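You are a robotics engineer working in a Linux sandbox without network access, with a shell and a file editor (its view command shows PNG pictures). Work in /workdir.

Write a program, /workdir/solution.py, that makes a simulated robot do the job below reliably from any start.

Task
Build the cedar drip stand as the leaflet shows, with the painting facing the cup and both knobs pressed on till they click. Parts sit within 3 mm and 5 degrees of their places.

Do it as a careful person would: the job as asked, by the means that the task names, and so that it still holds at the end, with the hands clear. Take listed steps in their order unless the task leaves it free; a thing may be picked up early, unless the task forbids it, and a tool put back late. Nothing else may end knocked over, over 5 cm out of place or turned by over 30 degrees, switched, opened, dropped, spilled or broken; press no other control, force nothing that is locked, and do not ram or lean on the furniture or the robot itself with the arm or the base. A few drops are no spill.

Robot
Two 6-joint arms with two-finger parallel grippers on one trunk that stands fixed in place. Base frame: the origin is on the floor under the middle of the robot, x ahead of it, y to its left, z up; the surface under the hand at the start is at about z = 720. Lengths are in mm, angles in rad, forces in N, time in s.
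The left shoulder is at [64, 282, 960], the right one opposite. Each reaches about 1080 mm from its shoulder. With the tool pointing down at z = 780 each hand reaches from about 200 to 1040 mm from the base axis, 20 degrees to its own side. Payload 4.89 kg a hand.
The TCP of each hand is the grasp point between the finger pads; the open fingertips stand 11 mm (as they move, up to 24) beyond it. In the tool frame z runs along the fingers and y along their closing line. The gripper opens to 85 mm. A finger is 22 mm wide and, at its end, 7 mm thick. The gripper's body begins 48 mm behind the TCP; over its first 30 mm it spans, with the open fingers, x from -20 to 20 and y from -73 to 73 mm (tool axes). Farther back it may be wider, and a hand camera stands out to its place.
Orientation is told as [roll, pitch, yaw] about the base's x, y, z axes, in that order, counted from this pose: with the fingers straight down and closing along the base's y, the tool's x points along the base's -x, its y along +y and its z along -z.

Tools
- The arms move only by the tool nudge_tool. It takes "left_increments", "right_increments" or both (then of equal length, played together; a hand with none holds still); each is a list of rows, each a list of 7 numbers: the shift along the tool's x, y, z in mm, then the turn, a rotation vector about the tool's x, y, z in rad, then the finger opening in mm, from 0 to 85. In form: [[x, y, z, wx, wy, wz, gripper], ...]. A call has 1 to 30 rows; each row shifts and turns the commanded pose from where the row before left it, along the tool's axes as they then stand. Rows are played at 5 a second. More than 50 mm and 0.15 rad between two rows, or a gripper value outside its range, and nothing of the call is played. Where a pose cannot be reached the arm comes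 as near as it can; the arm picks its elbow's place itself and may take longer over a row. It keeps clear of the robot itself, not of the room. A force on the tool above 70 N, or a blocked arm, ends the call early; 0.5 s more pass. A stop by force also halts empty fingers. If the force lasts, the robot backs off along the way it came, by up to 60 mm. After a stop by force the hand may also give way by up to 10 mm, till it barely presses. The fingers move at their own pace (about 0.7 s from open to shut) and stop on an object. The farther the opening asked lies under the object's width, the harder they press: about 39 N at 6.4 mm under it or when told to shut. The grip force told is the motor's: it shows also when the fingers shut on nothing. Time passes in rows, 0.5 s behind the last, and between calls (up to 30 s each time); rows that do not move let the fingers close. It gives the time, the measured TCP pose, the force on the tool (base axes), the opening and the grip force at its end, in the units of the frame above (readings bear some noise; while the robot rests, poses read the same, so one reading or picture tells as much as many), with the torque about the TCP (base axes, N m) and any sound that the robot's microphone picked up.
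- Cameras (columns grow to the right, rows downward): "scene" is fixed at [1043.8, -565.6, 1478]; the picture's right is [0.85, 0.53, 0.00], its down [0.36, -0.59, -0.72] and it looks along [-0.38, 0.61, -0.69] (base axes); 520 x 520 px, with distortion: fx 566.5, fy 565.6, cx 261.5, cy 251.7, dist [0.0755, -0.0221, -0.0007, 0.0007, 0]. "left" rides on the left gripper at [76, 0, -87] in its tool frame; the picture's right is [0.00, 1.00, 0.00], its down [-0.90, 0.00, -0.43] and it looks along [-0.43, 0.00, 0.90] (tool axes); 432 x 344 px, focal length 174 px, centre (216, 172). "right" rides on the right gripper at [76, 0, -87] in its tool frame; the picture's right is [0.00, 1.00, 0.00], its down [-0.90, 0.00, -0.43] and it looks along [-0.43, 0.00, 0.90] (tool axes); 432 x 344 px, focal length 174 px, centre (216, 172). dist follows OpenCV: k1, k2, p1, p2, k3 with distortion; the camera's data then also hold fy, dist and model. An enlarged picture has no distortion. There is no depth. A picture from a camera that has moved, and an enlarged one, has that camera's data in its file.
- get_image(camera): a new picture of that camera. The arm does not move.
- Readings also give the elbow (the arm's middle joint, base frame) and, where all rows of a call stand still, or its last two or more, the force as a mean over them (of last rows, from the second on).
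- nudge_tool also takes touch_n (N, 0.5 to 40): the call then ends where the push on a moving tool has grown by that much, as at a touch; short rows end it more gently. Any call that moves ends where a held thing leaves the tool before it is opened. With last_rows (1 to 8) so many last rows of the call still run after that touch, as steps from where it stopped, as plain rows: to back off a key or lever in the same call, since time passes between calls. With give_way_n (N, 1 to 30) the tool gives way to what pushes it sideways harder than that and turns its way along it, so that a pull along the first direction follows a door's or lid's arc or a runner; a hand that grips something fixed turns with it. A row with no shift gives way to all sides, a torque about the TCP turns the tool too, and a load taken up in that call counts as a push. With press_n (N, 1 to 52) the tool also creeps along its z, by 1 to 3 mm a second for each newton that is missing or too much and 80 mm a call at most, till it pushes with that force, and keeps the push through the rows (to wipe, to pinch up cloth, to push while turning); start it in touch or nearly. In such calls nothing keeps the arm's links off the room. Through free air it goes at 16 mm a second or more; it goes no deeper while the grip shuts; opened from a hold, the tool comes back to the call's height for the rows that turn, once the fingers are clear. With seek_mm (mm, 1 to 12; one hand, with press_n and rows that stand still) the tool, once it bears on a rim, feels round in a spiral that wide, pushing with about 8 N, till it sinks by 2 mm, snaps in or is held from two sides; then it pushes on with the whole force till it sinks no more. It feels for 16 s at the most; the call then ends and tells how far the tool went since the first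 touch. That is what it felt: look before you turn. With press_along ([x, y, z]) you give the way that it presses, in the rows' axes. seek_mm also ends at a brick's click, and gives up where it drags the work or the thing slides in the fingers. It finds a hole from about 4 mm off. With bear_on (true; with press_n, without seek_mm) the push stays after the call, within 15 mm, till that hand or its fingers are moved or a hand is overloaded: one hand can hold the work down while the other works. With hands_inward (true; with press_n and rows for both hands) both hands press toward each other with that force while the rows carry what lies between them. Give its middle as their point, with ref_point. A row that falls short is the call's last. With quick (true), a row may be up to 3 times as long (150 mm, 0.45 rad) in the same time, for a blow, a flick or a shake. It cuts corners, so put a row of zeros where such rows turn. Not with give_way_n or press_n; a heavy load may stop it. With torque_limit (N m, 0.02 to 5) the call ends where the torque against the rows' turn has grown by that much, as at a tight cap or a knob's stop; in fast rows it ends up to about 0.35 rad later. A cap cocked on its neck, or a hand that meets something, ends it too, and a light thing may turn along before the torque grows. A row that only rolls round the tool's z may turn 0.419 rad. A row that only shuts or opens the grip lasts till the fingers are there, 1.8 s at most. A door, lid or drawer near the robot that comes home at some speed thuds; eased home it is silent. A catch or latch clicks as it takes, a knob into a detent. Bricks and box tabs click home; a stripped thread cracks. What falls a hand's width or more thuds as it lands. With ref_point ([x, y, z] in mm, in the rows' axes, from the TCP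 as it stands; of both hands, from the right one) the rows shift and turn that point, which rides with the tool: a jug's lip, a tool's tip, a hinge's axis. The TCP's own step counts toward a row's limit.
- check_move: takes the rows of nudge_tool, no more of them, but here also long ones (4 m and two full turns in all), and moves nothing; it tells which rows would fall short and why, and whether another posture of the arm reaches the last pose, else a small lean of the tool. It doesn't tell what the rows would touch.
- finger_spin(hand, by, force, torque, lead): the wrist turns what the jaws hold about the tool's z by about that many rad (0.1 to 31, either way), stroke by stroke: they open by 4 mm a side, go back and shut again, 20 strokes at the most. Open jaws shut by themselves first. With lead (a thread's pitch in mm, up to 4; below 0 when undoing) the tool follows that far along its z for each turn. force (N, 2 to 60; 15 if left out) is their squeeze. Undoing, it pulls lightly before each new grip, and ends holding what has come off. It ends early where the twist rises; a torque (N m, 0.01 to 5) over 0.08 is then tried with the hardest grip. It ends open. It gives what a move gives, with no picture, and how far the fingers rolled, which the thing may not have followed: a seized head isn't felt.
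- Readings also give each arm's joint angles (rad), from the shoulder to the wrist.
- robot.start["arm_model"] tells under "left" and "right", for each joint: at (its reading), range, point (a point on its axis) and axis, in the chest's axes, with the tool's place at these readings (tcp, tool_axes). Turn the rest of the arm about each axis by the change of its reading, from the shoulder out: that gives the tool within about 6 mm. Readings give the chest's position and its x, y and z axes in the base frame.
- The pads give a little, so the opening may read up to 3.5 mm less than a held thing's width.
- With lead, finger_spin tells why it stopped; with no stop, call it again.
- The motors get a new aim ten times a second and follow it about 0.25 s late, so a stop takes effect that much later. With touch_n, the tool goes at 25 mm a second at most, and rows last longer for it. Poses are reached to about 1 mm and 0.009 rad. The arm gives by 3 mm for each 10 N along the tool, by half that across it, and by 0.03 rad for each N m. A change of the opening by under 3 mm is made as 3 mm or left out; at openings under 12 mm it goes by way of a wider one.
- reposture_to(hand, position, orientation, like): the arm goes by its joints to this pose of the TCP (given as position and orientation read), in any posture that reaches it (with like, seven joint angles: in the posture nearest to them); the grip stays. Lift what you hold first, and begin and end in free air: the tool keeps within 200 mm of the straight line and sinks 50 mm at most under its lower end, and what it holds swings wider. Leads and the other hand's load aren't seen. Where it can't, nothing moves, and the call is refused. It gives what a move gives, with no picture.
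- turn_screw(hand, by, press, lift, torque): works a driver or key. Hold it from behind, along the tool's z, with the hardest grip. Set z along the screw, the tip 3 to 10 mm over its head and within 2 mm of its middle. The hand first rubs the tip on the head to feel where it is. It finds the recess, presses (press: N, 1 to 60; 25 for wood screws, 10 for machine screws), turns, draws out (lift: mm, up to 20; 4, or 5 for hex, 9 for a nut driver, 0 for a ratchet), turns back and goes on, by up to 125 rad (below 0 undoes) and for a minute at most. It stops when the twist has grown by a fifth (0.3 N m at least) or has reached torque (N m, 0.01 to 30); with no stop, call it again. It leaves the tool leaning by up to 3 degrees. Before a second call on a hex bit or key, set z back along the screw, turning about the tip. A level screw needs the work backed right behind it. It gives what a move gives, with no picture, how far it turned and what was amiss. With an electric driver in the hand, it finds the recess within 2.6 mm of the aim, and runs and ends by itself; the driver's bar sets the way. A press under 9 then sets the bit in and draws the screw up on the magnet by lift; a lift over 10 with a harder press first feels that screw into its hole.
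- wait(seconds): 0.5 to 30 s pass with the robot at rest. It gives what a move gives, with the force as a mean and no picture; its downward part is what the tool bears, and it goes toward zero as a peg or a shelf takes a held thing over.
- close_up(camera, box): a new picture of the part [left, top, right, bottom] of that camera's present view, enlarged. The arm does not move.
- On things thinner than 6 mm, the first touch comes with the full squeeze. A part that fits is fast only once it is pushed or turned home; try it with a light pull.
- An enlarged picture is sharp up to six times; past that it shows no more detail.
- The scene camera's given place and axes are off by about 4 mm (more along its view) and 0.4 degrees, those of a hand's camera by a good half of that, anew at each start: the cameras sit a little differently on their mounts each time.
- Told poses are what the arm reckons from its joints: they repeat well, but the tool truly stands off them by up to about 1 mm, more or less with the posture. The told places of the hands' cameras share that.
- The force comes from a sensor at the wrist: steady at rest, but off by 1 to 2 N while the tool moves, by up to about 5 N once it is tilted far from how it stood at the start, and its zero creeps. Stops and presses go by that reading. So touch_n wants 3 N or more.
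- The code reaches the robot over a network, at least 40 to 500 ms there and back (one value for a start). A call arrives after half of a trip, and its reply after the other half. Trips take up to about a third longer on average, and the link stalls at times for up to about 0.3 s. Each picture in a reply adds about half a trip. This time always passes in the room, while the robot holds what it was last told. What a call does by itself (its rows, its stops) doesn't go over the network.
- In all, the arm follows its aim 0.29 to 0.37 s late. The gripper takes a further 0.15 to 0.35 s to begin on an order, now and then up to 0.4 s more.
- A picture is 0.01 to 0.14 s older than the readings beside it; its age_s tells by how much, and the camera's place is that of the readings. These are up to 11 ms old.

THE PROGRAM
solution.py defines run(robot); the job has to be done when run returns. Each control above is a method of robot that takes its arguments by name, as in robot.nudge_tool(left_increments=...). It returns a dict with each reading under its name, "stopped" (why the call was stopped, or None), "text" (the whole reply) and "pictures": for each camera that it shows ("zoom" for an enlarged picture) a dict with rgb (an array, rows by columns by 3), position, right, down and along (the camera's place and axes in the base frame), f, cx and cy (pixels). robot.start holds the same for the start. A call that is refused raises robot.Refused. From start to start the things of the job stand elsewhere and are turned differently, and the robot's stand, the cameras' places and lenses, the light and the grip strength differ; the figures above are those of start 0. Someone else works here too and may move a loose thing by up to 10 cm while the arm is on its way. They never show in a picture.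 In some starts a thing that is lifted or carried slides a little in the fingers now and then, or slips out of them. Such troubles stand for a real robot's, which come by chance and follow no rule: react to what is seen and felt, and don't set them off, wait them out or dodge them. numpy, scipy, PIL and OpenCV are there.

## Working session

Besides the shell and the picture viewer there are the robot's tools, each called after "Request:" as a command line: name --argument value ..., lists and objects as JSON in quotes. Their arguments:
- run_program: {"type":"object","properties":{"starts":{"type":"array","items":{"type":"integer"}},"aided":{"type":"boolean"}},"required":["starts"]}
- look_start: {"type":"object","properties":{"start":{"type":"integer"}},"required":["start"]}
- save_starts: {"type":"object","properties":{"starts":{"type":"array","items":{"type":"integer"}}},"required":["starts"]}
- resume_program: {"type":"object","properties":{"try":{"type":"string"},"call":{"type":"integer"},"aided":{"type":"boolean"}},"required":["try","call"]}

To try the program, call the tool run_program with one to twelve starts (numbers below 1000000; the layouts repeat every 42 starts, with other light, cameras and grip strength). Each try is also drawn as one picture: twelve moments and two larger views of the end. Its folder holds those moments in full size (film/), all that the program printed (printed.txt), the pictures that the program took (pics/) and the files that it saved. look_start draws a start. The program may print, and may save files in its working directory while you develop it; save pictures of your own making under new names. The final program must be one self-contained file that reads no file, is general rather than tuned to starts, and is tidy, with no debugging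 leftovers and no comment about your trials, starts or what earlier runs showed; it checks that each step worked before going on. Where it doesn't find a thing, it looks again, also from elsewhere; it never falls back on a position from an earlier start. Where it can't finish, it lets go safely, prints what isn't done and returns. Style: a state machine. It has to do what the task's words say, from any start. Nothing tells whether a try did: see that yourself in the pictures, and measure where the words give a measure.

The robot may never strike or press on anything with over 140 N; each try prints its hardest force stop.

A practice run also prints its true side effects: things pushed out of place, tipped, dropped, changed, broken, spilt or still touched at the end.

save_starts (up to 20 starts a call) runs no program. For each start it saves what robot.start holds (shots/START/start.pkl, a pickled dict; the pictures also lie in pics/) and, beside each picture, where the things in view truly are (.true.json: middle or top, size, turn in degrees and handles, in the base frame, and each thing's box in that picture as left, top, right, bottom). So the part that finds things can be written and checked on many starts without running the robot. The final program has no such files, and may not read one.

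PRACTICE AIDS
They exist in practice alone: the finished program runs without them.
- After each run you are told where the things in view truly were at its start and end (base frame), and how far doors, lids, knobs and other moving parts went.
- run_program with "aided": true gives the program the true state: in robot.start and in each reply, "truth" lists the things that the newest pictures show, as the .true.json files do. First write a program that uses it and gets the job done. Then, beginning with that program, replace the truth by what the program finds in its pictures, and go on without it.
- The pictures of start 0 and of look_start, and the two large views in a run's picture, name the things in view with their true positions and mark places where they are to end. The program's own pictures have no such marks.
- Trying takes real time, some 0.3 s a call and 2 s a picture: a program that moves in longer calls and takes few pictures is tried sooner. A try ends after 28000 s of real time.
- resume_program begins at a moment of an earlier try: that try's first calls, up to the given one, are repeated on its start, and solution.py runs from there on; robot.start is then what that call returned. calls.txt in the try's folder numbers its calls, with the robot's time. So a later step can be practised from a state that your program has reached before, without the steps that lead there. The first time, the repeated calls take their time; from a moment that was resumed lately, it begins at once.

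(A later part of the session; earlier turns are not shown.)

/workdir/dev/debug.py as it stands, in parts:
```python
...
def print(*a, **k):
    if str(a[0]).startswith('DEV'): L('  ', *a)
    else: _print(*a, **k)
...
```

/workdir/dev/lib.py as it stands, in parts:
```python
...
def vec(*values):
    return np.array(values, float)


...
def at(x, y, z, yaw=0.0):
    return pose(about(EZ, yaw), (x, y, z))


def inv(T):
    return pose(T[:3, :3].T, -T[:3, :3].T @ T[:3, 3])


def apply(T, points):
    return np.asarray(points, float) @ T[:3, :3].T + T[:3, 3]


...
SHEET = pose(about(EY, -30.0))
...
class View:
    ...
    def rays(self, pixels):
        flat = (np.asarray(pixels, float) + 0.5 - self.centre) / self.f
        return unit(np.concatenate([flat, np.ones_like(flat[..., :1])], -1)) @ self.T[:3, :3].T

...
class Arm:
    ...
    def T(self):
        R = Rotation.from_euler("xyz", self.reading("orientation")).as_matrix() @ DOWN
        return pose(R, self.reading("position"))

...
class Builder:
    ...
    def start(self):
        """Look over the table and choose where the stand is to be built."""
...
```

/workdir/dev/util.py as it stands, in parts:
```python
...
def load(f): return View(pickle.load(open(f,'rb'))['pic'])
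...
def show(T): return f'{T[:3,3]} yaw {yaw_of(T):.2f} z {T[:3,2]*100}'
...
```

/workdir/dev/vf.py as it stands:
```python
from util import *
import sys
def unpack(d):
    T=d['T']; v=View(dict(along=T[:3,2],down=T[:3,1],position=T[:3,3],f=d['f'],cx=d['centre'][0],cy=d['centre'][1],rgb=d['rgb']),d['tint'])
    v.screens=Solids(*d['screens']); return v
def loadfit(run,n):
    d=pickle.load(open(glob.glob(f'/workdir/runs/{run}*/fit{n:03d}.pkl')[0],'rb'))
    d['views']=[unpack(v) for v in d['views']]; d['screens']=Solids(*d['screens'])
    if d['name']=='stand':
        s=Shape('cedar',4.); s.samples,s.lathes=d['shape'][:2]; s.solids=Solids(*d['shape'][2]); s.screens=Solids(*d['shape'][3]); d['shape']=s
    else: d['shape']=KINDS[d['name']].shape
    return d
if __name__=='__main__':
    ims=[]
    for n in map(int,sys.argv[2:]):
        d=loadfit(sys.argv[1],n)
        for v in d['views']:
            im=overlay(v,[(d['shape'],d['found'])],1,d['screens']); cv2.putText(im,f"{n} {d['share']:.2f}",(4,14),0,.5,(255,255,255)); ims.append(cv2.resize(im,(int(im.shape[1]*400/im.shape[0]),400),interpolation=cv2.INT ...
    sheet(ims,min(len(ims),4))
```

View /workdir/runs/009_start13/film.png

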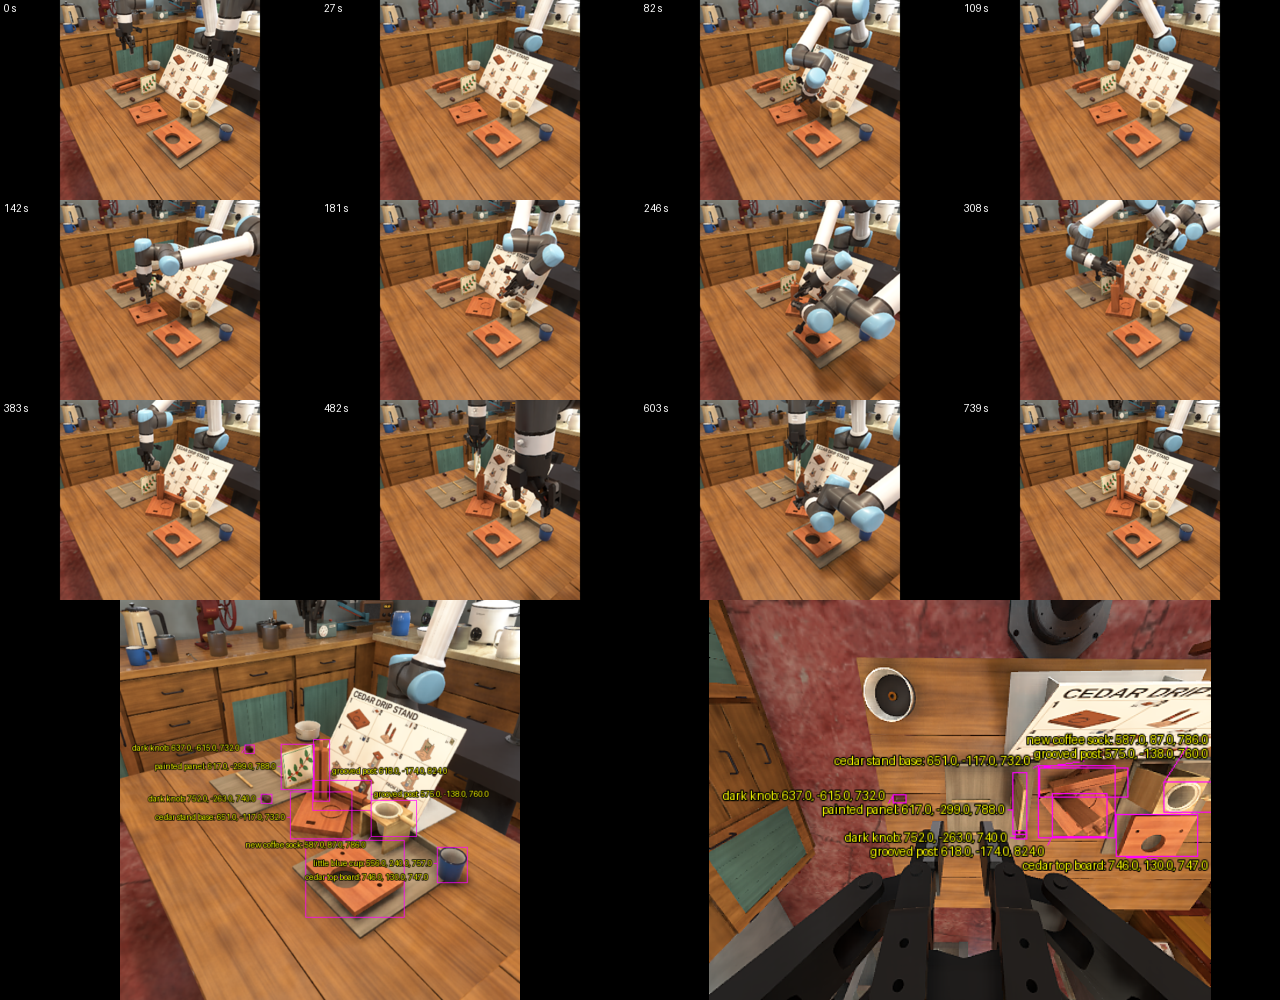

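```bash
cd /workdir/dev && python vf.py 009_start13 32 33 36 37 39 40 42 43; sed -n '/^  113 /,/^  123 /p' ../runs/009_start13/log.txt | cut -c1-200; sed -n 113,124p ../runs/009_start13/calls.txt
```

```text
  113 t=298.0 nudge r n=7  p=[ 625.8 -181.   904.3] F=[ 1.7  2.6 -0.9] o=24.1  
== align [second post] call 113 cpu 87
  115 t=303.1 nudge l n=13  p=[ 554.8   -3.3 1028.4] F=[1.7 0.9 0.2] o=72.8  
  117 t=308.0 nudge l n=15  p=[ 439.  -142.7 1028.3] F=[ 0.7 -0.9 -1. ] o=72.8  
   fit#32 stand views 1 share 0.71 n 710 moved [ 0.94 -0.99 -0.51] [0.06 0.01 0.25] 0.1s
   fit#33 stand views 1 share 0.55 n 902 moved [ 1.42 -1.02 -0.73] [ 0.08 -0.2  -0.59] 0.1s
   fit#34 post views 2 share 0.60 n 1054 moved [ 0.32 -0.97 -2.3 ] [ 0.41 -0.42  1.2 ] 0.1s
   fit#35 post views 2 share 0.60 n 1054 moved [ 0.43 -0.98 -2.33] [ 0.41 -0.44  1.46] 0.6s
  119 t=310.1 nudge r n=1  p=[ 623.4 -180.8  907.7] F=[ 0.6  3.  -1.5] o=24.1  
  120 t=312.4 nudge r n=7 {'touch_n': 5.0} p=[ 623.5 -180.5  880.9] F=[ 1.5  3.9 -1.7] o=24.1  
  122 t=320.4 nudge l n=24  p=[665.6 -50.2 871.5] F=[ 1.9  0.7 -0.1] o=72.8  
   fit#36 stand views 1 share 0.32 n 143 moved [ 0.92 -0.08 -0.07] [-0.02  0.   -0.14] 0.0s
   fit#37 stand views 1 share 0.84 n 97 moved [0.02 0.18 0.02] [ 0.02  0.02 -0.14] 0.0s
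   fit#38 post views 1 share 0.61 n 218 moved [-1.99  0.61  0.53] [-0.09  0.2  -0.17] 0.0s
== insert [second post] call 123 cpu 93
  124 t=321.8 nudge r n=1  p=[ 625.5 -180.1  873.8] F=[ 1.2  2.2 -1.6] o=24.1  
  125 t=322.9 nudge r n=1  p=[ 625.6 -180.2  873.9] F=[ 1.   2.2 -1.5] o=24.1  
  126 t=323.9 nudge r n=1  p=[ 625.  -181.1  874. ] F=[ 0.9  2.7 -0.9] o=24.1  
  127 t=325.0 nudge r n=1  p=[ 624.9 -181.   873.9] F=[ 1.   2.7 -1.1] o=24.1  
  128 t=326.1 nudge r n=1  p=[ 625.5 -180.   874.4] F=[ 1.2  3.6 -0.8] o=24.1  
  129 t=327.2 nudge r n=1  p=[ 625.4 -180.   874.2] F=[ 1.3  3.1 -1. ] o=24.1  
  130 t=328.6 nudge r n=11 {'touch_n': 6.0} p=[ 625.5 -180.1  870.3] F=[ 1.5  3.1 -1.2] o=24.1 stopped in row 4 (right hand): the force on the tool changed by as much as was asked; the commanded pose 
   DEV short 17.0
  131 t=329.9 nudge r n=2  p=[ 625.4 -180.1  879.5] F=[ 1.   3.3 -1.6] o=24.1  
  133 t=339.7 nudge l n=30  p=[537.9 -93.2 890.3] F=[-0.3 -0.7 -0.5] o=72.8  
   fit#39 stand views 1 share 0.87 n 93 moved [-0.03 -0.06 -0.  ] [ 0.01  0.01 -0.13] 0.0s
   fit#40 stand views 1 share 1.00 n 82 moved [-0.12  0.39 -0.  ] [-0.01 -0.   -0.2 ] 0.0s
   fit#41 post views 2 share 0.73 n 378 moved [0.56 0.09 0.98] [-0.17  0.58 -0.78] 0.1s
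== insert [second post] call 134 cpu 95
  135 t=341.2 nudge r n=1  p=[ 624.4 -182.1  873.2] F=[ 1.3  2.7 -1.1] o=24.1  
  136 t=342.3 nudge r n=1  p=[ 624.5 -181.9  873.1] F=[ 1.4  2.6 -1.2] o=24.1  
  137 t=343.4 nudge r n=1  p=[ 625.5 -182.3  872.9] F=[ 1.4  3.3 -1.6] o=24.1  
  138 t=344.4 nudge r n=1  p=[ 624.5 -181.7  872.7] F=[ 1.4  3.2 -1.3] o=24.1  
  139 t=345.6 nudge r n=1  p=[ 625.4 -182.3  872.5] F=[ 1.4  2.2 -1.2] o=24.1  
  140 t=346.6 nudge r n=1  p=[ 624.1 -182.4  872.5] F=[ 1.5  3.5 -1.2] o=24.1  
  141 t=349.5 nudge r n=11 {'touch_n': 6.0} p=[ 624.8 -182.3  853.1] F=[1.2 3.3 1.3] o=24.1 stopped in row 11 (right hand): the force on the tool changed by as much as was asked; the commanded pose no
   DEV short 0.7
== release [second post] call 141 cpu 96
  142 t=351.0 nudge r n=1  p=[ 624.8 -182.4  853.1] F=[ 1.1  2.9 -0.1] o=36.0  
  143 t=352.9 nudge r n=5  p=[ 658.2 -221.1  872.3] F=[ 0.8  3.4 -0.4] o=36.0  
== check [second post] call 143 cpu 96
   fit#42 stand views 1 share 0.19 n 826 moved [ 0.1  -0.14 -0.17] [-0.   -0.06 -0.49] 0.1s
   fit#43 stand views 1 share 0.30 n 639 moved [-0.39 -0.17  0.  ] [ 0.07  0.03 -0.5 ] 0.1s
   fit#44 post views 0 share 0.00 n 0 moved [ 0.  0. -0.] [0. 0. 0.] 0.0s
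   DEV sits second post 0.00 0.00 [0. 0. 0.]
  146 t=357.0 nudge l n=5  p=[ 535.4 -146.8 1003.3] F=[-0.5 -0.2 -1. ] o=72.8  
  148 t=361.9 nudge l n=17  p=[590.6  -2.8 924.8] F=[1.8 0.5 0.1] o=72.8  
   fit#45 stand views 1 share 0.34 n 431 moved [ 0.61 -0.11 -0.16] [ 0.03 -0.09 -0.58] 0.1s
   fit#46 stand views 1 share 0.65 n 98 moved [ 0.12 -0.59  0.  ] [ 0.03  0.   -0.21] 0.0s
   fit#47 post views 1 share 0.81 n 545 moved [0.2  0.38 0.13] [-1.03  0.27 -0.59] 0.1s
   DEV sits second post 0.30 0.81 [-0.2 -1.1  0.1]
== next_step [second post] call 149 cpu 98
== locate [panel] call 149 cpu 98
  150 t=366.5 nudge l n=16  p=[ 470.2  441.  1159.8] F=[-1.   0.3 -0.1] o=72.8  
  151 t=369.2 nudge r n=7  p=[ 666.1 -329.5  930.4] F=[0.4 1.5 0.3] o=36.0  
  153 t=374.6 nudge r n=20  p=[ 537.5 -196.6  903.6] F=[0.4 1.3 0.3] o=36.0  
   fit#48 panel views 2 share 0.85 n 561 moved [-1.35  0.46 -0.27] [-0.26 -0.1   0.06] 0.3s
    at [ 625.1 -293.2  727.7] yaw -178.7 z [ 0.   -0.01  1.  ]
== choose_way [panel] call 154 cpu 99
    plan right cost 0.00 final True mating True grasp [  0.   0. 120.] z [ 0.  0. -1.] x [ 1. -0.  0.] goal [ 663.9 -132.3  740. ] yaw -138.2 z [0. 0. 1.]
== grasp [panel] call 154 cpu 99
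  155 t=376.6 nudge r n=1  p=[ 537.4 -196.6  903.7] F=[0.3 1.1 0.1] o=22.0  
  156 t=382.7 nudge r n=26  p=[ 625.2 -294.3  902.8] F=[0.4 0.7 1.7] o=22.0  
   fit#49 panel views 1 share 0.98 n 158 moved [ 0.35 -0.57  0.39] [ 0.19 -0.15  0.08] 0.0s
  158 t=386.9 nudge r n=14 {'touch_n': 5.0} p=[ 625.5 -293.6  847.9] F=[0.4 0.8 1.7] o=22.0  
  159 t=388.6 nudge r n=1  p=[ 625.4 -293.7  847.8] F=[0.5 0.5 1.8] o=5.9  
  160 t=390.0 nudge r n=3  p=[ 625.  -293.7  882.6] F=[-0.1  0.6  0.6] o=5.9  
   fit#50 panel views 1 share 0.98 n 112 moved [ 0.44 -0.25  0.38] [0.09 0.03 0.05] 0.0s
   fit#51 panel views 1 share 0.98 n 112 moved [ 0.61 -0.21  1.24] [0.08 0.13 0.03] 0.1s
== carry [panel] call 161 cpu 100
  162 t=396.0 nudge r n=22  p=[ 663.7 -132.2 1054.7] F=[0.3 0.7 0.4] o=5.9  
== align [panel] call 162 cpu 100
  164 t=401.1 nudge l n=15  p=[ 700.4   14.  1113.6] F=[ 1.2  1.7 -0.8] o=72.8  
   fit#52 stand views 1 share 0.44 n 572 moved [-0.84  1.36 -0.07] [-0.25 -0.06  0.01] 0.1s
   fit#53 stand views 1 share 0.38 n 875 moved [-0.33  1.39 -0.04] [-0.31 -0.24 -0.33] 0.1s
   fit#54 panel views 1 share 0.96 n 112 moved [ 0.11 -0.06  0.06] [ 0.    0.27 -0.11] 0.0s
   fit#55 panel views 1 share 0.96 n 112 moved [ 0.11 -0.12  1.51] [ 0.01  0.23 -0.06] 0.1s
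  166 t=402.9 nudge r n=1  p=[ 666.  -132.7 1054.9] F=[-0.8  1.   0.6] o=5.9  
  167 t=405.1 nudge r n=7 {'touch_n': 5.0} p=[ 665.7 -132.8 1028.2] F=[ 0.4 -0.2  0.5] o=5.9  
  170 t=414.8 nudge l n=30  p=[ 559.3  -18.4 1060.4] F=[ 0.6 -0.4 -0.3] o=72.8  
  171 t=415.9 nudge l n=1  p=[ 563.9  -21.7 1041.5] F=[ 0.6 -0.3 -0.3] o=72.8  
   fit#56 stand views 1 share 0.40 n 987 moved [ 1.24 -0.28  0.06] [-0.24 -0.24 -0.37] 0.1s
   fit#57 stand views 1 share 0.28 n 726 moved [ 1.72 -1.16 -0.04] [-0.12  0.16 -0.15] 0.1s
!! SETBACK the stand is not where it was
== recover [panel] call 172 cpu 104
  173 t=418.1 nudge r n=4  p=[ 665.4 -132.9 1055.5] F=[0.1 0.5 0.4] o=5.9  
  174 t=423.1 nudge l n=20  p=[ 470.   440.6 1160.4] F=[-1.1  0.  -0.4] o=72.8  
  175 t=424.6 nudge l n=1  p=[ 470.1  440.6 1160.5] F=[-0.9  0.4 -0.8] o=85.0  
  176 t=430.1 nudge l n=23  p=[ 837.5  336.1 1074.4] F=[-1.4  1.3 -0.8] o=85.0  
  178 t=432.6 nudge l n=7  p=[ 778.3   66.1 1074.6] F=[-1.   0.7 -0.4] o=85.0  
  180 t=438.5 nudge l n=23  p=[ 470.3  442.2 1159.9] F=[-0.4  0.6 -0.6] o=85.0  
   fit#58 stand views 2 share 0.41 n 1641 moved [ 1.45 -0.23  0.2 ] [-0.27 -0.13 -0.12] 0.2s
   fit#59 stand views 2 share 0.42 n 1679 moved [ 1.5  -0.31  0.31] [-0.45 -0.22 -0.32] 4.2s
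== carry [panel] call 180 cpu 109
  181 t=444.6 nudge r n=1  p=[ 665.  -133.8 1055. ] F=[0.3 0.4 0.4] o=5.9  
== align [panel] call 181 cpu 109
  183 t=450.9 nudge l n=20  p=[ 744.8   15.  1094.5] F=[ 0.5  1.5 -0.4] o=85.0  
   fit#60 stand views 1 share 0.45 n 586 moved [-1.18  0.16 -0.05] [-0.16 -0.03  0.29] 0.1s
   fit#61 stand views 1 share 0.37 n 1087 moved [-0.67  1.5   0.  ] [-0.4  -0.16  0.02] 0.1s
   fit#62 panel views 1 share 0.95 n 112 moved [0.48 0.19 0.11] [-0.19  0.04  0.11] 0.0s
   fit#63 panel views 1 share 0.79 n 114 moved [-1.82 -0.29  0.33] [-1.05 -6.62  0.87] 0.1s
  185 t=452.5 nudge r n=1  p=[ 665.8 -132.9 1054.9] F=[0.1 0.7 0.2] o=5.9  
  186 t=454.8 nudge r n=7 {'touch_n': 5.0} p=[ 665.7 -133.  1027.2] F=[0.4 0.7 0.8] o=5.9  
  189 t=464.2 nudge l n=30  p=[ 456.3   19.9 1208.2] F=[ 0.4 -1.  -0.9] o=85.0  
  190 t=467.7 nudge l n=13  p=[ 511.5  -52.7 1007.2] F=[ 0.7 -1.4 -0.9] o=85.0  
   fit#64 stand views 1 share 0.39 n 977 moved [0.75 0.42 0.07] [-0.25 -0.2  -0.27] 0.1s
   fit#65 stand views 1 share 0.28 n 854 moved [ 2.01 -0.3  -0.02] [-0.16  0.2   0.28] 0.1s
!! SETBACK the stand is not where it was
== recover [panel] call 191 cpu 113
  192 t=470.0 nudge r n=4  p=[ 665.8 -133.2 1055.1] F=[0.6 0.6 1. ] o=5.9  
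  193 t=475.9 nudge l n=25  p=[ 470.1  440.9 1158.7] F=[-1.   0.  -0.9] o=85.0  
  194 t=477.0 nudge l n=1  p=[ 470.2  440.9 1158.4] F=[-0.7  0.3 -1. ] o=85.0  
  195 t=482.3 nudge l n=22  p=[ 826.   335.4 1075.2] F=[-0.2  0.3 -0.3] o=85.0  
  197 t=484.8 nudge l n=7  p=[ 766.4   65.3 1075.4] F=[-0.8  0.2 -0.7] o=85.0  
  199 t=490.4 nudge l n=22  p=[ 470.5  440.8 1159.9] F=[-0.2  0.1 -0.3] o=85.0  
   fit#66 stand views 2 share 0.42 n 1773 moved [ 1.1   0.16 -0.13] [-0.25 -0.17 -0.26] 0.2s
== carry [panel] call 199 cpu 113
  200 t=496.1 nudge r n=22  p=[ 626.1 -293.9  881.9] F=[ 0.5 -0.4  1.2] o=5.9  
== set_down [panel] call 200 cpu 114
   fit#67 panel views 1 share 0.97 n 112 moved [0.43 0.1  0.01] [ 0.05  0.1  -0.02] 0.0s
   fit#68 panel views 1 share 0.98 n 112 moved [ 0.39  0.22 -0.26] [ 0.06  0.08 -0.15] 0.1s
  202 t=497.8 nudge r n=1 {'touch_n': 5.0} p=[ 625.9 -294.   881.7] F=[ 0.4 -0.2  0.5] o=5.9  
  203 t=501.4 nudge r n=17 {'touch_n': 4.0} p=[ 626.2 -294.   852.2] F=[-0.2  0.9  1.6] o=5.9 stopped in row 15 (right hand): the force on the tool changed by as much as was asked; the commanded pose 
== release [panel] call 203 cpu 114
  204 t=503.1 nudge r n=1  p=[ 626.2 -294.   852.1] F=[0.  0.9 0.9] o=22.0  
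  205 t=505.0 nudge r n=5  p=[ 626.2 -293.9  907.2] F=[0.3 1.1 1.5] o=22.0  
== next_step [panel] call 205 cpu 114
== locate [panel] call 205 cpu 114
  207 t=511.3 nudge r n=24  p=[ 725.8 -237.2  893. ] F=[-0.2  1.7 -0.6] o=22.0  
   fit#69 panel views 2 share 0.88 n 546 moved [-0.95 -0.63 -4.69] [ 0.21 -0.05 -0.15] 0.2s
    at [ 626.1 -292.7  727.9] yaw -179.0 z [ 0. -0.  1.]
== choose_way [panel] call 208 cpu 115
    plan right cost 0.00 final True mating True grasp [  0.   0. 120.] z [ 0.  0. -1.] x [ 1. -0.  0.] goal [ 664.2 -133.8  740. ] yaw -138.5 z [0. 0. 1.]
== grasp [panel] call 208 cpu 115
  209 t=512.9 nudge r n=1  p=[ 725.8 -237.2  893.1] F=[-0.3  1.7 -0.4] o=22.0  
  210 t=518.6 nudge r n=24  p=[ 625.7 -293.1  902.7] F=[0.1 0.3 1.1] o=22.0  
   fit#70 panel views 1 share 0.93 n 158 moved [0.78 0.11 0.31] [ 0.04 -0.21  0.26] 0.0s
  212 t=522.8 nudge r n=14 {'touch_n': 5.0} p=[ 626.1 -293.1  848.2] F=[0.9 0.4 1.3] o=22.0  
  213 t=524.2 nudge r n=1  p=[ 626.1 -293.1  848.1] F=[0.9 0.3 1.3] o=5.9  
  214 t=525.7 nudge r n=3  p=[ 626.2 -293.4  883.3] F=[0.1 0.7 0.3] o=5.9  
   fit#71 panel views 1 share 0.98 n 112 moved [ 0.48 -0.11  0.27] [-0.1  -0.23 -0.09] 0.0s
   fit#72 panel views 1 share 0.99 n 112 moved [ 0.65 -0.06  1.11] [-0.1  -0.16 -0.13] 0.1s
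== carry [panel] call 215 cpu 115
  216 t=531.5 nudge r n=21  p=[ 664.6 -133.5 1055.1] F=[-0.1  0.6  1.1] o=5.9  
== align [panel] call 216 cpu 115
  218 t=537.3 nudge l n=18  p=[ 718.2   -1.3 1121.6] F=[ 1.1  1.7 -1.3] o=85.0  
   fit#73 stand views 1 share 0.46 n 558 moved [-1.23  0.43 -0.05] [-0.26 -0.03  0.33] 0.1s
   fit#74 stand views 1 share 0.36 n 677 moved [-2.2  -0.32 -0.05] [-0.28 -0.09  0.13] 0.1s
   fit#75 panel views 1 share 0.96 n 112 moved [ 0.41 -0.24  0.19] [0.12 0.22 0.1 ] 0.0s
   fit#76 panel views 1 share 0.82 n 118 moved [ 5.2   0.22 -7.56] [-0.28 -3.26 -0.84] 0.1s
  220 t=539.0 nudge r n=1  p=[ 665.7 -133.4 1054.8] F=[0.7 0.1 0.9] o=5.9  
  221 t=541.2 nudge r n=7 {'touch_n': 5.0} p=[ 666.  -133.6 1027.3] F=[0.5 0.8 0.5] o=5.9  
  224 t=550.9 nudge l n=30  p=[ 527.6   -1.1 1146.7] F=[ 2.6  0.3 -1. ] o=85.0  
  225 t=553.3 nudge l n=8  p=[ 575.3  -19.1 1012.7] F=[ 1.5  0.  -0.6] o=85.0  
   fit#77 stand views 1 share 0.38 n 633 moved [ 0.08 -0.94 -0.04] [-0.22 -0.06 -0.15] 0.1s
   fit#78 stand views 1 share 0.27 n 602 moved [ 0.88  0.35 -0.02] [-0.02  0.03  0.07] 0.1s
!! SETBACK the stand is not where it was
== recover [panel] call 226 cpu 119
  227 t=555.4 nudge r n=4  p=[ 666.  -133.6 1054.7] F=[0.  0.8 0.8] o=5.9  
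  228 t=559.5 nudge l n=16  p=[ 469.1  440.3 1159.4] F=[-0.3  0.4 -1. ] o=85.0  
  229 t=560.6 nudge l n=1  p=[ 469.1  440.3 1159.5] F=[-0.2  0.4 -1.2] o=85.0  
  230 t=565.2 nudge l n=18  p=[ 770.5  382.7 1074.6] F=[-0.9  0.5 -0.6] o=85.0  
  232 t=567.9 nudge l n=8  p=[ 711.9  112.8 1074.3] F=[-0.8  0.4 -1.2] o=85.0  
  234 t=572.6 nudge l n=17  p=[ 469.4  440.6 1159.4] F=[-0.5  0.5 -0.8] o=85.0  
   fit#79 stand views 2 share 0.41 n 1600 moved [ 1.19 -1.08  0.48] [-0.24 -0.22 -0.29] 0.2s
   fit#80 stand views 2 share 0.42 n 1599 moved [ 1.16 -1.39  0.87] [-0.41 -0.38 -0.44] 4.7s
== carry [panel] call 234 cpu 125
  235 t=579.4 nudge r n=1  p=[ 664.3 -133.6 1054.6] F=[-0.3  0.8  1.1] o=5.9  
== align [panel] call 235 cpu 125
  237 t=584.1 nudge l n=13  p=[ 620.6    3.7 1121.8] F=[ 1.8  1.4 -1.1] o=85.0  
   fit#81 stand views 1 share 0.45 n 577 moved [-0.63  1.66  0.  ] [-0.33  0.03  0.47] 0.1s
   fit#82 stand views 1 share 0.32 n 659 moved [-1.32 -0.72 -0.04] [-0.13 -0.15  0.24] 0.1s
   fit#83 panel views 1 share 1.00 n 113 moved [0.09 0.13 0.1 ] [ 0.11 -0.18 -0.03] 0.0s
   fit#84 panel views 1 share 1.00 n 113 moved [0.14 0.12 0.38] [ 0.12 -0.17 -0.02] 0.1s
  239 t=585.7 nudge r n=1  p=[ 665.3 -134.4 1054.3] F=[-0.3  0.3  0.6] o=5.9  
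  240 t=588.0 nudge r n=7 {'touch_n': 5.0} p=[ 665.2 -134.3 1026.8] F=[0.4 0.6 1.4] o=5.9  
  243 t=597.8 nudge l n=30  p=[ 574.1   -3.  1168.6] F=[ 1.7  1.8 -0.6] o=85.0  
  244 t=602.6 nudge l n=20  p=[697.9 -16.7 891.5] F=[ 2.1  1.3 -0.6] o=85.0  
   fit#85 stand views 1 share 0.34 n 555 moved [ 0.28 -0.12 -0.06] [-0.05 -0.09 -0.2 ] 0.1s
   fit#86 stand views 1 share 0.34 n 535 moved [ 0.01  0.34 -0.05] [-0.05  0.01  0.13] 0.1s
!! SETBACK the stand is not where it was
== recover [panel] call 245 cpu 129
  246 t=604.7 nudge r n=4  p=[ 665.5 -134.4 1053.6] F=[-0.4  0.1  0.7] o=5.9  
  247 t=611.5 nudge l n=29  p=[ 468.7  440.9 1159.9] F=[ 0.   0.4 -1.3] o=85.0  
  248 t=612.6 nudge l n=1  p=[ 468.7  440.8 1159.9] F=[-0.2  0.2 -1. ] o=85.0  
  249 t=614.9 nudge l n=7  p=[ 570.4  369.6 1075.7] F=[-0.4  0.2 -1. ] o=85.0  
  251 t=619.5 nudge l n=16  p=[ 799.7  279.8 1075.5] F=[-0.8  1.1 -0.9] o=85.0  
  253 t=622.2 nudge l n=8  p=[ 739.8   10.8 1074.9] F=[-0.3  0.9 -1.4] o=85.0  
  255 t=628.0 nudge l n=22  p=[ 470.1  441.3 1159.6] F=[ 0.2  0.6 -1.8] o=85.0  
   fit#87 stand views 3 share 0.41 n 2252 moved [ 0.17 -1.33  0.38] [-0.33 -0.24 -0.27] 0.3s
   fit#88 stand views 3 share 0.42 n 2239 moved [ 0.17 -1.58  0.74] [-0.52 -0.4  -0.46] 6.9s
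== carry [panel] call 255 cpu 138
  256 t=641.7 nudge r n=22  p=[ 627.  -292.7  882.3] F=[ 0.7 -0.5  0. ] o=5.9  
== set_down [panel] call 256 cpu 138
   fit#89 panel views 1 share 0.98 n 112 moved [ 1.04  0.57 -0.53] [-0.14  0.25 -0.26] 0.0s
   fit#90 panel views 1 share 0.98 n 115 moved [ 1.07  0.57 -1.07] [-0.16  0.3  -0.26] 0.1s
  258 t=643.4 nudge r n=1 {'touch_n': 5.0} p=[ 628.3 -292.7  882.1] F=[0.5 0.  0.9] o=5.9  
  259 t=646.9 nudge r n=17 {'touch_n': 4.0} p=[ 627.9 -292.6  854.5] F=[ 0.3 -0.7  1.9] o=5.9 stopped in row 14 (right hand): the force on the tool changed by as much as was asked; the commanded pose 
!! SETBACK something is in the way where it is to be set down
== recover [panel] call 259 cpu 139
  260 t=648.6 nudge r n=4  p=[ 627.1 -293.7  881.8] F=[0.4 0.4 0.9] o=5.9  
  261 t=649.6 nudge l n=1  p=[ 470.5  441.5 1159.9] F=[ 0.   0.4 -1.4] o=85.0  
  262 t=652.1 nudge l n=8  p=[ 586.7  360.5 1075. ] F=[-0.3  0.2 -1.3] o=85.0  
  264 t=656.9 nudge l n=18  p=[ 817.   270.5 1075.4] F=[-0.6  0.6 -1. ] o=85.0  
  266 t=659.4 nudge l n=7  p=[ 756.8    0.9 1075.9] F=[-0.3  1.3 -1.5] o=85.0  
  268 t=665.7 nudge l n=25  p=[ 470.4  441.3 1160. ] F=[ 0.1  0.4 -0.8] o=85.0  
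   fit#91 stand views 3 share 0.43 n 2362 moved [-0.34  0.35  0.97] [-0.35 -0.22  0.23] 0.3s
== carry [panel] call 268 cpu 139
  269 t=667.0 nudge r n=1  p=[ 628.2 -292.9  882.3] F=[ 0.3 -0.3  0.9] o=5.9  
== set_down [panel] call 269 cpu 139
   fit#92 panel views 1 share 0.96 n 112 moved [-0.16  0.09 -0.22] [ 0.   -0.13 -0.18] 0.0s
   fit#93 panel views 1 share 0.95 n 115 moved [-0.36  0.15 -1.24] [ 0.02 -0.23 -0.27] 0.1s
  271 t=668.7 nudge r n=1 {'touch_n': 5.0} p=[ 628.  -292.8  883.4] F=[ 0.4 -0.1  1. ] o=5.9  
  272 t=671.3 nudge r n=17 {'touch_n': 4.0} p=[ 627.9 -292.5  866.3] F=[0.3 0.3 1.5] o=5.9 stopped in row 9 (right hand): the force on the tool changed by as much as was asked; the commanded pose now 
!! SETBACK something is in the way where it is to be set down
== recover [panel] call 272 cpu 140
  273 t=672.8 nudge r n=3  p=[ 627.6 -292.6  882.7] F=[ 0.8 -0.1  0.5] o=5.9  
  274 t=673.9 nudge l n=1  p=[ 470.4  441.1 1160. ] F=[ 0.1  0.7 -1. ] o=85.0  
  275 t=679.2 nudge l n=22  p=[ 830.1  362.9 1074.7] F=[-0.7  0.7 -1.3] o=85.0  
  277 t=681.9 nudge l n=7  p=[ 770.6   92.  1075.6] F=[-0.6  1.1 -1.3] o=85.0  
  279 t=687.5 nudge l n=21  p=[ 470.6  441.7 1160.8] F=[ 0.2  0.5 -1.2] o=85.0  
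   fit#94 stand views 2 share 0.44 n 1614 moved [1.06 0.7  0.07] [-0.12 -0.09 -0.13] 0.2s
== carry [panel] call 279 cpu 140
== set_down [panel] call 279 cpu 140
   fit#95 panel views 1 share 0.96 n 115 moved [ 0.01 -0.26 -0.21] [ 0.   -0.05  0.33] 0.0s
   fit#96 panel views 1 share 0.95 n 115 moved [-0.12  0.2  -0.92] [ 0.02 -0.11 -0.17] 0.1s
  281 t=689.4 nudge r n=1 {'touch_n': 5.0} p=[ 627.6 -292.8  883.3] F=[ 1.  -0.7  1.6] o=5.9  
  282 t=692.0 nudge r n=17 {'touch_n': 4.0} p=[ 628.3 -292.6  866.4] F=[0.8 0.1 2.7] o=5.9 stopped in row 9 (right hand): the force on the tool changed by as much as was asked; the commanded pose now 
!! SETBACK something is in the way where it is to be set down
== recover [panel] call 282 cpu 140
  283 t=693.5 nudge r n=3  p=[ 627.9 -292.7  882.7] F=[-0.4  0.   0.2] o=5.9  
  284 t=694.5 nudge l n=1  p=[ 470.6  441.4 1160.8] F=[ 0.1  0.2 -1.4] o=85.0  
  285 t=696.4 nudge l n=5  p=[ 527.3  434.7 1075.5] F=[-0.5  0.9 -1.3] o=85.0  
  287 t=701.9 nudge l n=21  p=[ 757.8  344.3 1075.3] F=[-0.1  0.5 -1.4] o=85.0  
  289 t=704.8 nudge l n=8  p=[ 697.3   74.6 1075.3] F=[-0.1  0.5 -1.8] o=85.0  
  291 t=709.4 nudge l n=17  p=[ 469.6  440.7 1159.4] F=[-0.2  0.3 -1. ] o=85.0  
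   fit#97 stand views 3 share 0.46 n 2075 moved [-0.58 -1.13  0.39] [-0.23 -0.36  0.02] 0.3s
== carry [panel] call 291 cpu 141
== set_down [panel] call 291 cpu 141
   fit#98 panel views 1 share 0.96 n 115 moved [ 0.09 -0.05 -0.05] [-0.03  0.01  0.05] 0.0s
   fit#99 panel views 1 share 0.96 n 116 moved [-0.1   0.21 -1.01] [-0.   -0.09 -0.25] 0.1s
  293 t=711.3 nudge r n=1 {'touch_n': 5.0} p=[ 628.  -292.7  883.5] F=[-0.2  0.4  1.3] o=5.9  
  294 t=714.0 nudge r n=17 {'touch_n': 4.0} p=[ 628.4 -292.9  866.5] F=[ 0.2 -0.3  2. ] o=5.9 stopped in row 10 (right hand): the force on the tool changed by as much as was asked; the commanded pose 
!! SETBACK something is in the way where it is to be set down
== recover [panel] call 294 cpu 141
  295 t=715.5 nudge r n=3  p=[ 628.2 -292.7  882.5] F=[ 0.6 -0.2  0.4] o=5.9  
  296 t=716.5 nudge l n=1  p=[ 469.7  440.6 1159.4] F=[-0.3  0.  -1. ] o=85.0  
  297 t=720.1 nudge l n=13  p=[ 619.5  389.  1074.5] F=[-0.6  0.9 -1.3] o=85.0  
  299 t=723.8 nudge l n=13  p=[ 469.7  440.9 1159.4] F=[-0.3  0.7 -1.3] o=85.0  
   fit#100 stand views 1 share 0.51 n 376 moved [-0.26  0.36  0.08] [ 0.02 -0.02 -0.23] 0.1s
== carry [panel] call 299 cpu 142
== set_down [panel] call 299 cpu 142
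   fit#101 panel views 1 share 0.96 n 115 moved [-0.03 -0.01 -0.05] [0.01 0.   0.  ] 0.0s
   fit#102 panel views 1 share 0.97 n 116 moved [-0.18  0.21 -0.8 ] [ 0.03 -0.06 -0.25] 0.1s
  301 t=725.6 nudge r n=1 {'touch_n': 5.0} p=[ 628.  -292.6  883.2] F=[-0.1 -0.4  0.9] o=5.9  
  302 t=728.3 nudge r n=17 {'touch_n': 4.0} p=[ 628.6 -292.6  866.4] F=[-0.2 -0.2  2.3] o=5.9 stopped in row 10 (right hand): the force on the tool changed by as much as was asked; the commanded pose 
!! SETBACK something is in the way where it is to be set down
== give_up [panel] call 302 cpu 142
  303 t=729.8 nudge r n=3  p=[ 628.2 -292.6  882.6] F=[0.2 0.7 1. ] o=5.9  
== carry [panel] call 303 cpu 142
  304 t=732.4 nudge r n=30 {'touch_n': 4.0} p=[ 628.9 -292.8  866.2] F=[0.2 0.3 2.1] o=5.9 stopped in row 9 (right hand): the force on the tool changed by as much as was asked; the commanded pose now 
== release [panel] call 304 cpu 142
  305 t=733.9 nudge r n=1  p=[ 628.9 -292.8  866.2] F=[0.2 0.3 1.5] o=22.0  
  306 t=735.7 nudge r n=5  p=[ 628.  -292.6  921.2] F=[ 0.2 -0.2  0.9] o=22.0  
  307 t=739.0 nudge r n=12  p=[ 470.1 -440.7 1160.7] F=[0.7 0.2 1.7] o=22.0  
END calls 307 cpu 142.113970016
113 298.0 s nudge_tool
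114 299.0 s close_up
115 303.1 s nudge_tool
116 303.3 s close_up
117 308.0 s nudge_tool
118 308.1 s close_up
119 310.1 s nudge_tool
120 312.4 s nudge_tool
121 312.9 s close_up
122 320.4 s nudge_tool
123 320.6 s close_up
124 321.8 s nudge_tool
```

View /workdir/pics/m.png

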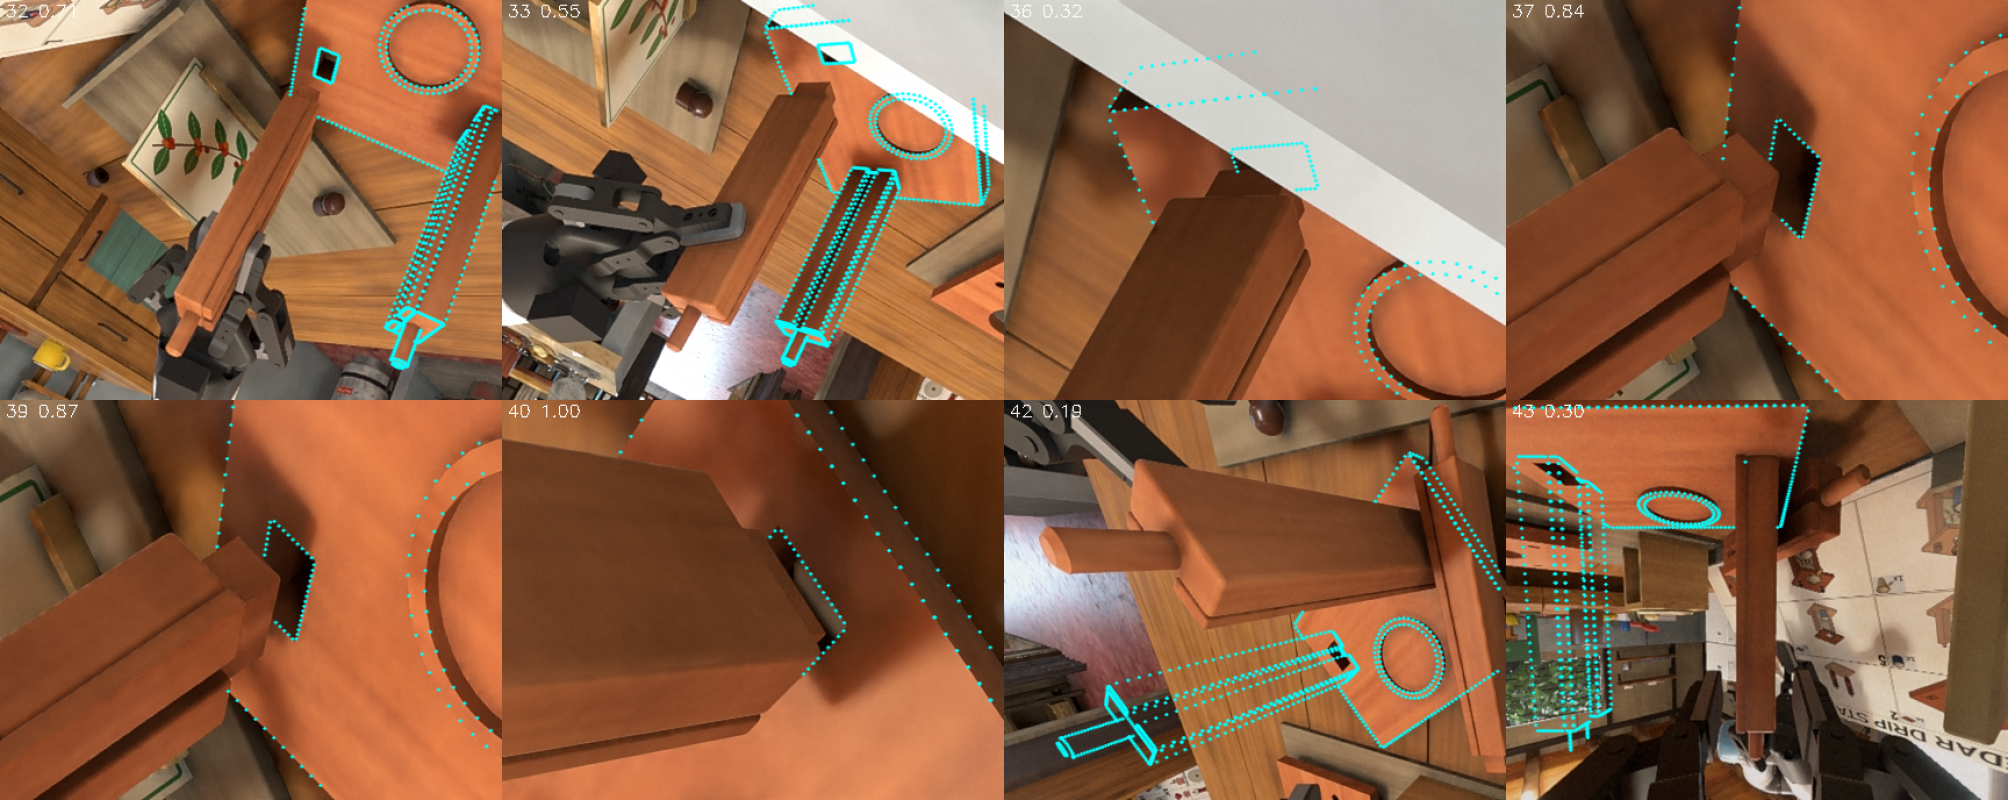

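```bash
cd /workdir && cat > solution.py <<'EOF'
def run(robot):
    robot.close_up(camera="scene", box=[130, 100, 400, 370])
    print(robot.start["left_position"], robot.start["left_orientation"], robot.start["left_joint angles"])
EOF
cd dev; python - <<'EOF'
from vf import *
s=pickle.load(open('../runs/009_start13/snap98.pkl','rb'))
print('middle',show(s['middle']))
for n in (32,33,36,37,40):
    d=loadfit('009_start13',n); v=d['views'][0]; print(n,v.eye,v.T[:3,2])
print(json.dumps([t for t in json.load(open('../shots/13/pics/000_scene.true.json')) if 'leaf' in t['name']]))
EOF
```

```text
middle [ 680.16 -117.35  720.  ] yaw 1.29 z [  0.   0. 100.]
32 [ 472.97   76.7  1034.44] [ 0.59 -0.74 -0.31]
33 [ 328.52 -172.61 1034.04] [ 0.94  0.13 -0.31]
36 [ 328.86 -172.62 1034.15] [ 0.94  0.13 -0.31]
37 [581.58  27.2  880.56] [ 0.55 -0.79 -0.27]
40 [ 496.84 -173.69  960.79] [ 0.44  0.47 -0.76]Traceback (most recent call last):
  File "<stdin>", line 6, in <module>
TypeError: string indices must be integers, not 'str'
```

Request:
resume_program --try "009_start13" --call 122

```text
start 13: the program ran to its end; ended at 321 s after 1 calls; force stops 0; side effects: drip post2 is still touched; picture: runs/012_start13/film.png
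truly, at the start (base frame, mm): cedar stand base middle [747.0, -113.0, 732.0], turned -9.0 degrees; grooved post middle [699.0, -444.0, 756.0], turned 91.0 degrees; grooved post middle [698.0, -381.0, 756.0], turned 91.0 degrees; painted panel middle [625.0, -293.0, 788.0], turned -179.0 degrees; little blue cup middle [556.0, 240.0, 757.0], turned -173.0 degrees; cedar top board middle [746.0, 130.0, 747.0], turned 91.0 degrees; new coffee sock middle [587.0, 87.0, 786.0], turned -179.0 degrees; dark knob middle [756.0, -262.0, 740.0], turned -84.0 degrees; dark knob middle [630.0, -192.0, 732.0], turned -109.0 degrees; post board middle [687.0, -362.0, 735.0], turned 91.0 degrees; sock board middle [676.0, 128.0, 769.0], turned 91.0 degrees; drip stand leaflet middle [430.0, -123.0, 853.0], turned 91.0 degrees
truly, at the end (base frame, mm): cedar stand base middle [651.0, -117.0, 732.0], turned -138.0 degrees; grooved post middle [711.0, -91.0, 824.0], turned -138.0 degrees; grooved post middle [617.0, -173.0, 852.0], turned 40.0 degrees; painted panel middle [625.0, -293.0, 788.0], turned -179.0 degrees; little blue cup middle [556.0, 240.0, 757.0], turned -173.0 degrees; cedar top board middle [746.0, 130.0, 747.0], turned 91.0 degrees; new coffee sock middle [587.0, 87.0, 786.0], turned -179.0 degrees; dark knob middle [752.0, -263.0, 740.0], turned -157.0 degrees; dark knob middle [637.0, -615.0, 732.0], turned 177.0 degrees; drip stand leaflet middle [430.0, -123.0, 853.0], turned 91.0 degrees; sock board middle [676.0, 128.0, 769.0], turned 91.0 degrees; post board middle [687.0, -362.0, 735.0], turned 91.0 degrees
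truly, parts that move: corn mill crank turns from 0 (shut) to 360 (open) degrees: -0 at the start, -0 to -0 on the way, -0 at the end
[665.7, -50.1, 871.4] [-0.961, -0.466, -0.084] [0.227, 0.791, 0.0, 1.745, 3.166, 0.684, 0.204]
```

```bash
cd /workdir/dev && sed -n 1,40p off4.py; cat > p5.py <<'EOF'
from vf import *
s=pickle.load(open('../runs/009_start13/snap98.pkl','rb'))
d=loadfit('009_start13',33); v=d['views'][0]
L=s['middle']@at(-155,0,0)@SHEET
# boundary pixels of the white band
g=v.rgb.mean(2); sat=v.rgb.max(2)-v.rgb.min(2)
white=(g>215)&(sat<30)
for x in (280,330,380,420):
    ys=np.nonzero(white[:200,x])[0]
    for y in (ys.min(),ys.max()):
        r=v.rays(vec(x,y)); e=apply(inv(L),v.eye); rl=r@L[:3,:3]
        print(x,y,[ (e+rl*(z-e[2])/rl[2]).round(1) for z in (297,302,306)])
EOF
python p5.py
```

```text
from off import *
for ox,oy in ((685,-120),(685,-65),(700,85),(735,-80),(790,30),(835,-65),(780,-120),(785,85),(835,20),(835,90),(835,-120)):
    b,P,O=mkbench(ox,oy); P['cup'].T=O@at(-190,330,-8); P['second knob'].T=O@at(100,-170,0,200)@on_its_side(11.2,86)
    P['first post'].T,P['second post'].T=P['second post'].T,P['first post'].T
    t=time.time(); out=[]
    for s in list(b.sites())[:26]:
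        out.append(f'{yaw_of(s):.0f}/{s[0,3]-ox:.0f}:{b.rehearse(s,99):.1f}')
    print(ox,oy,' '.join(out),f'{time.time()-t:.0f}s')
280 0 [array([  0.1, -52.7, 297. ]), array([ -0.9, -52.3, 302. ]), array([ -1.6, -52.1, 306. ])]
280 46 [array([  5.2, -49.8, 297. ]), array([  3.9, -49.6, 302. ]), array([  2.8, -49.5, 306. ])]
330 48 [array([  1.9, -43.2, 297. ]), array([  0.8, -43.4, 302. ]), array([ -0.1, -43.7, 306. ])]
330 77 [array([  5.2, -40.9, 297. ]), array([  3.9, -41.3, 302. ]), array([  2.8, -41.7, 306. ])]
380 80 [array([  1.9, -34.3, 297. ]), array([  0.8, -35.2, 302. ]), array([ -0. , -35.9, 306. ])]
380 108 [array([  5.2, -31.8, 297. ]), array([  3.9, -32.8, 302. ]), array([  2.8, -33.7, 306. ])]
420 106 [array([  2., -27., 297.]), array([  0.9, -28.4, 302. ]), array([  0. , -29.5, 306. ])]
420 133 [array([  5.2, -24.3, 297. ]), array([  3.9, -25.8, 302. ]), array([  2.8, -27.1, 306. ])]
```

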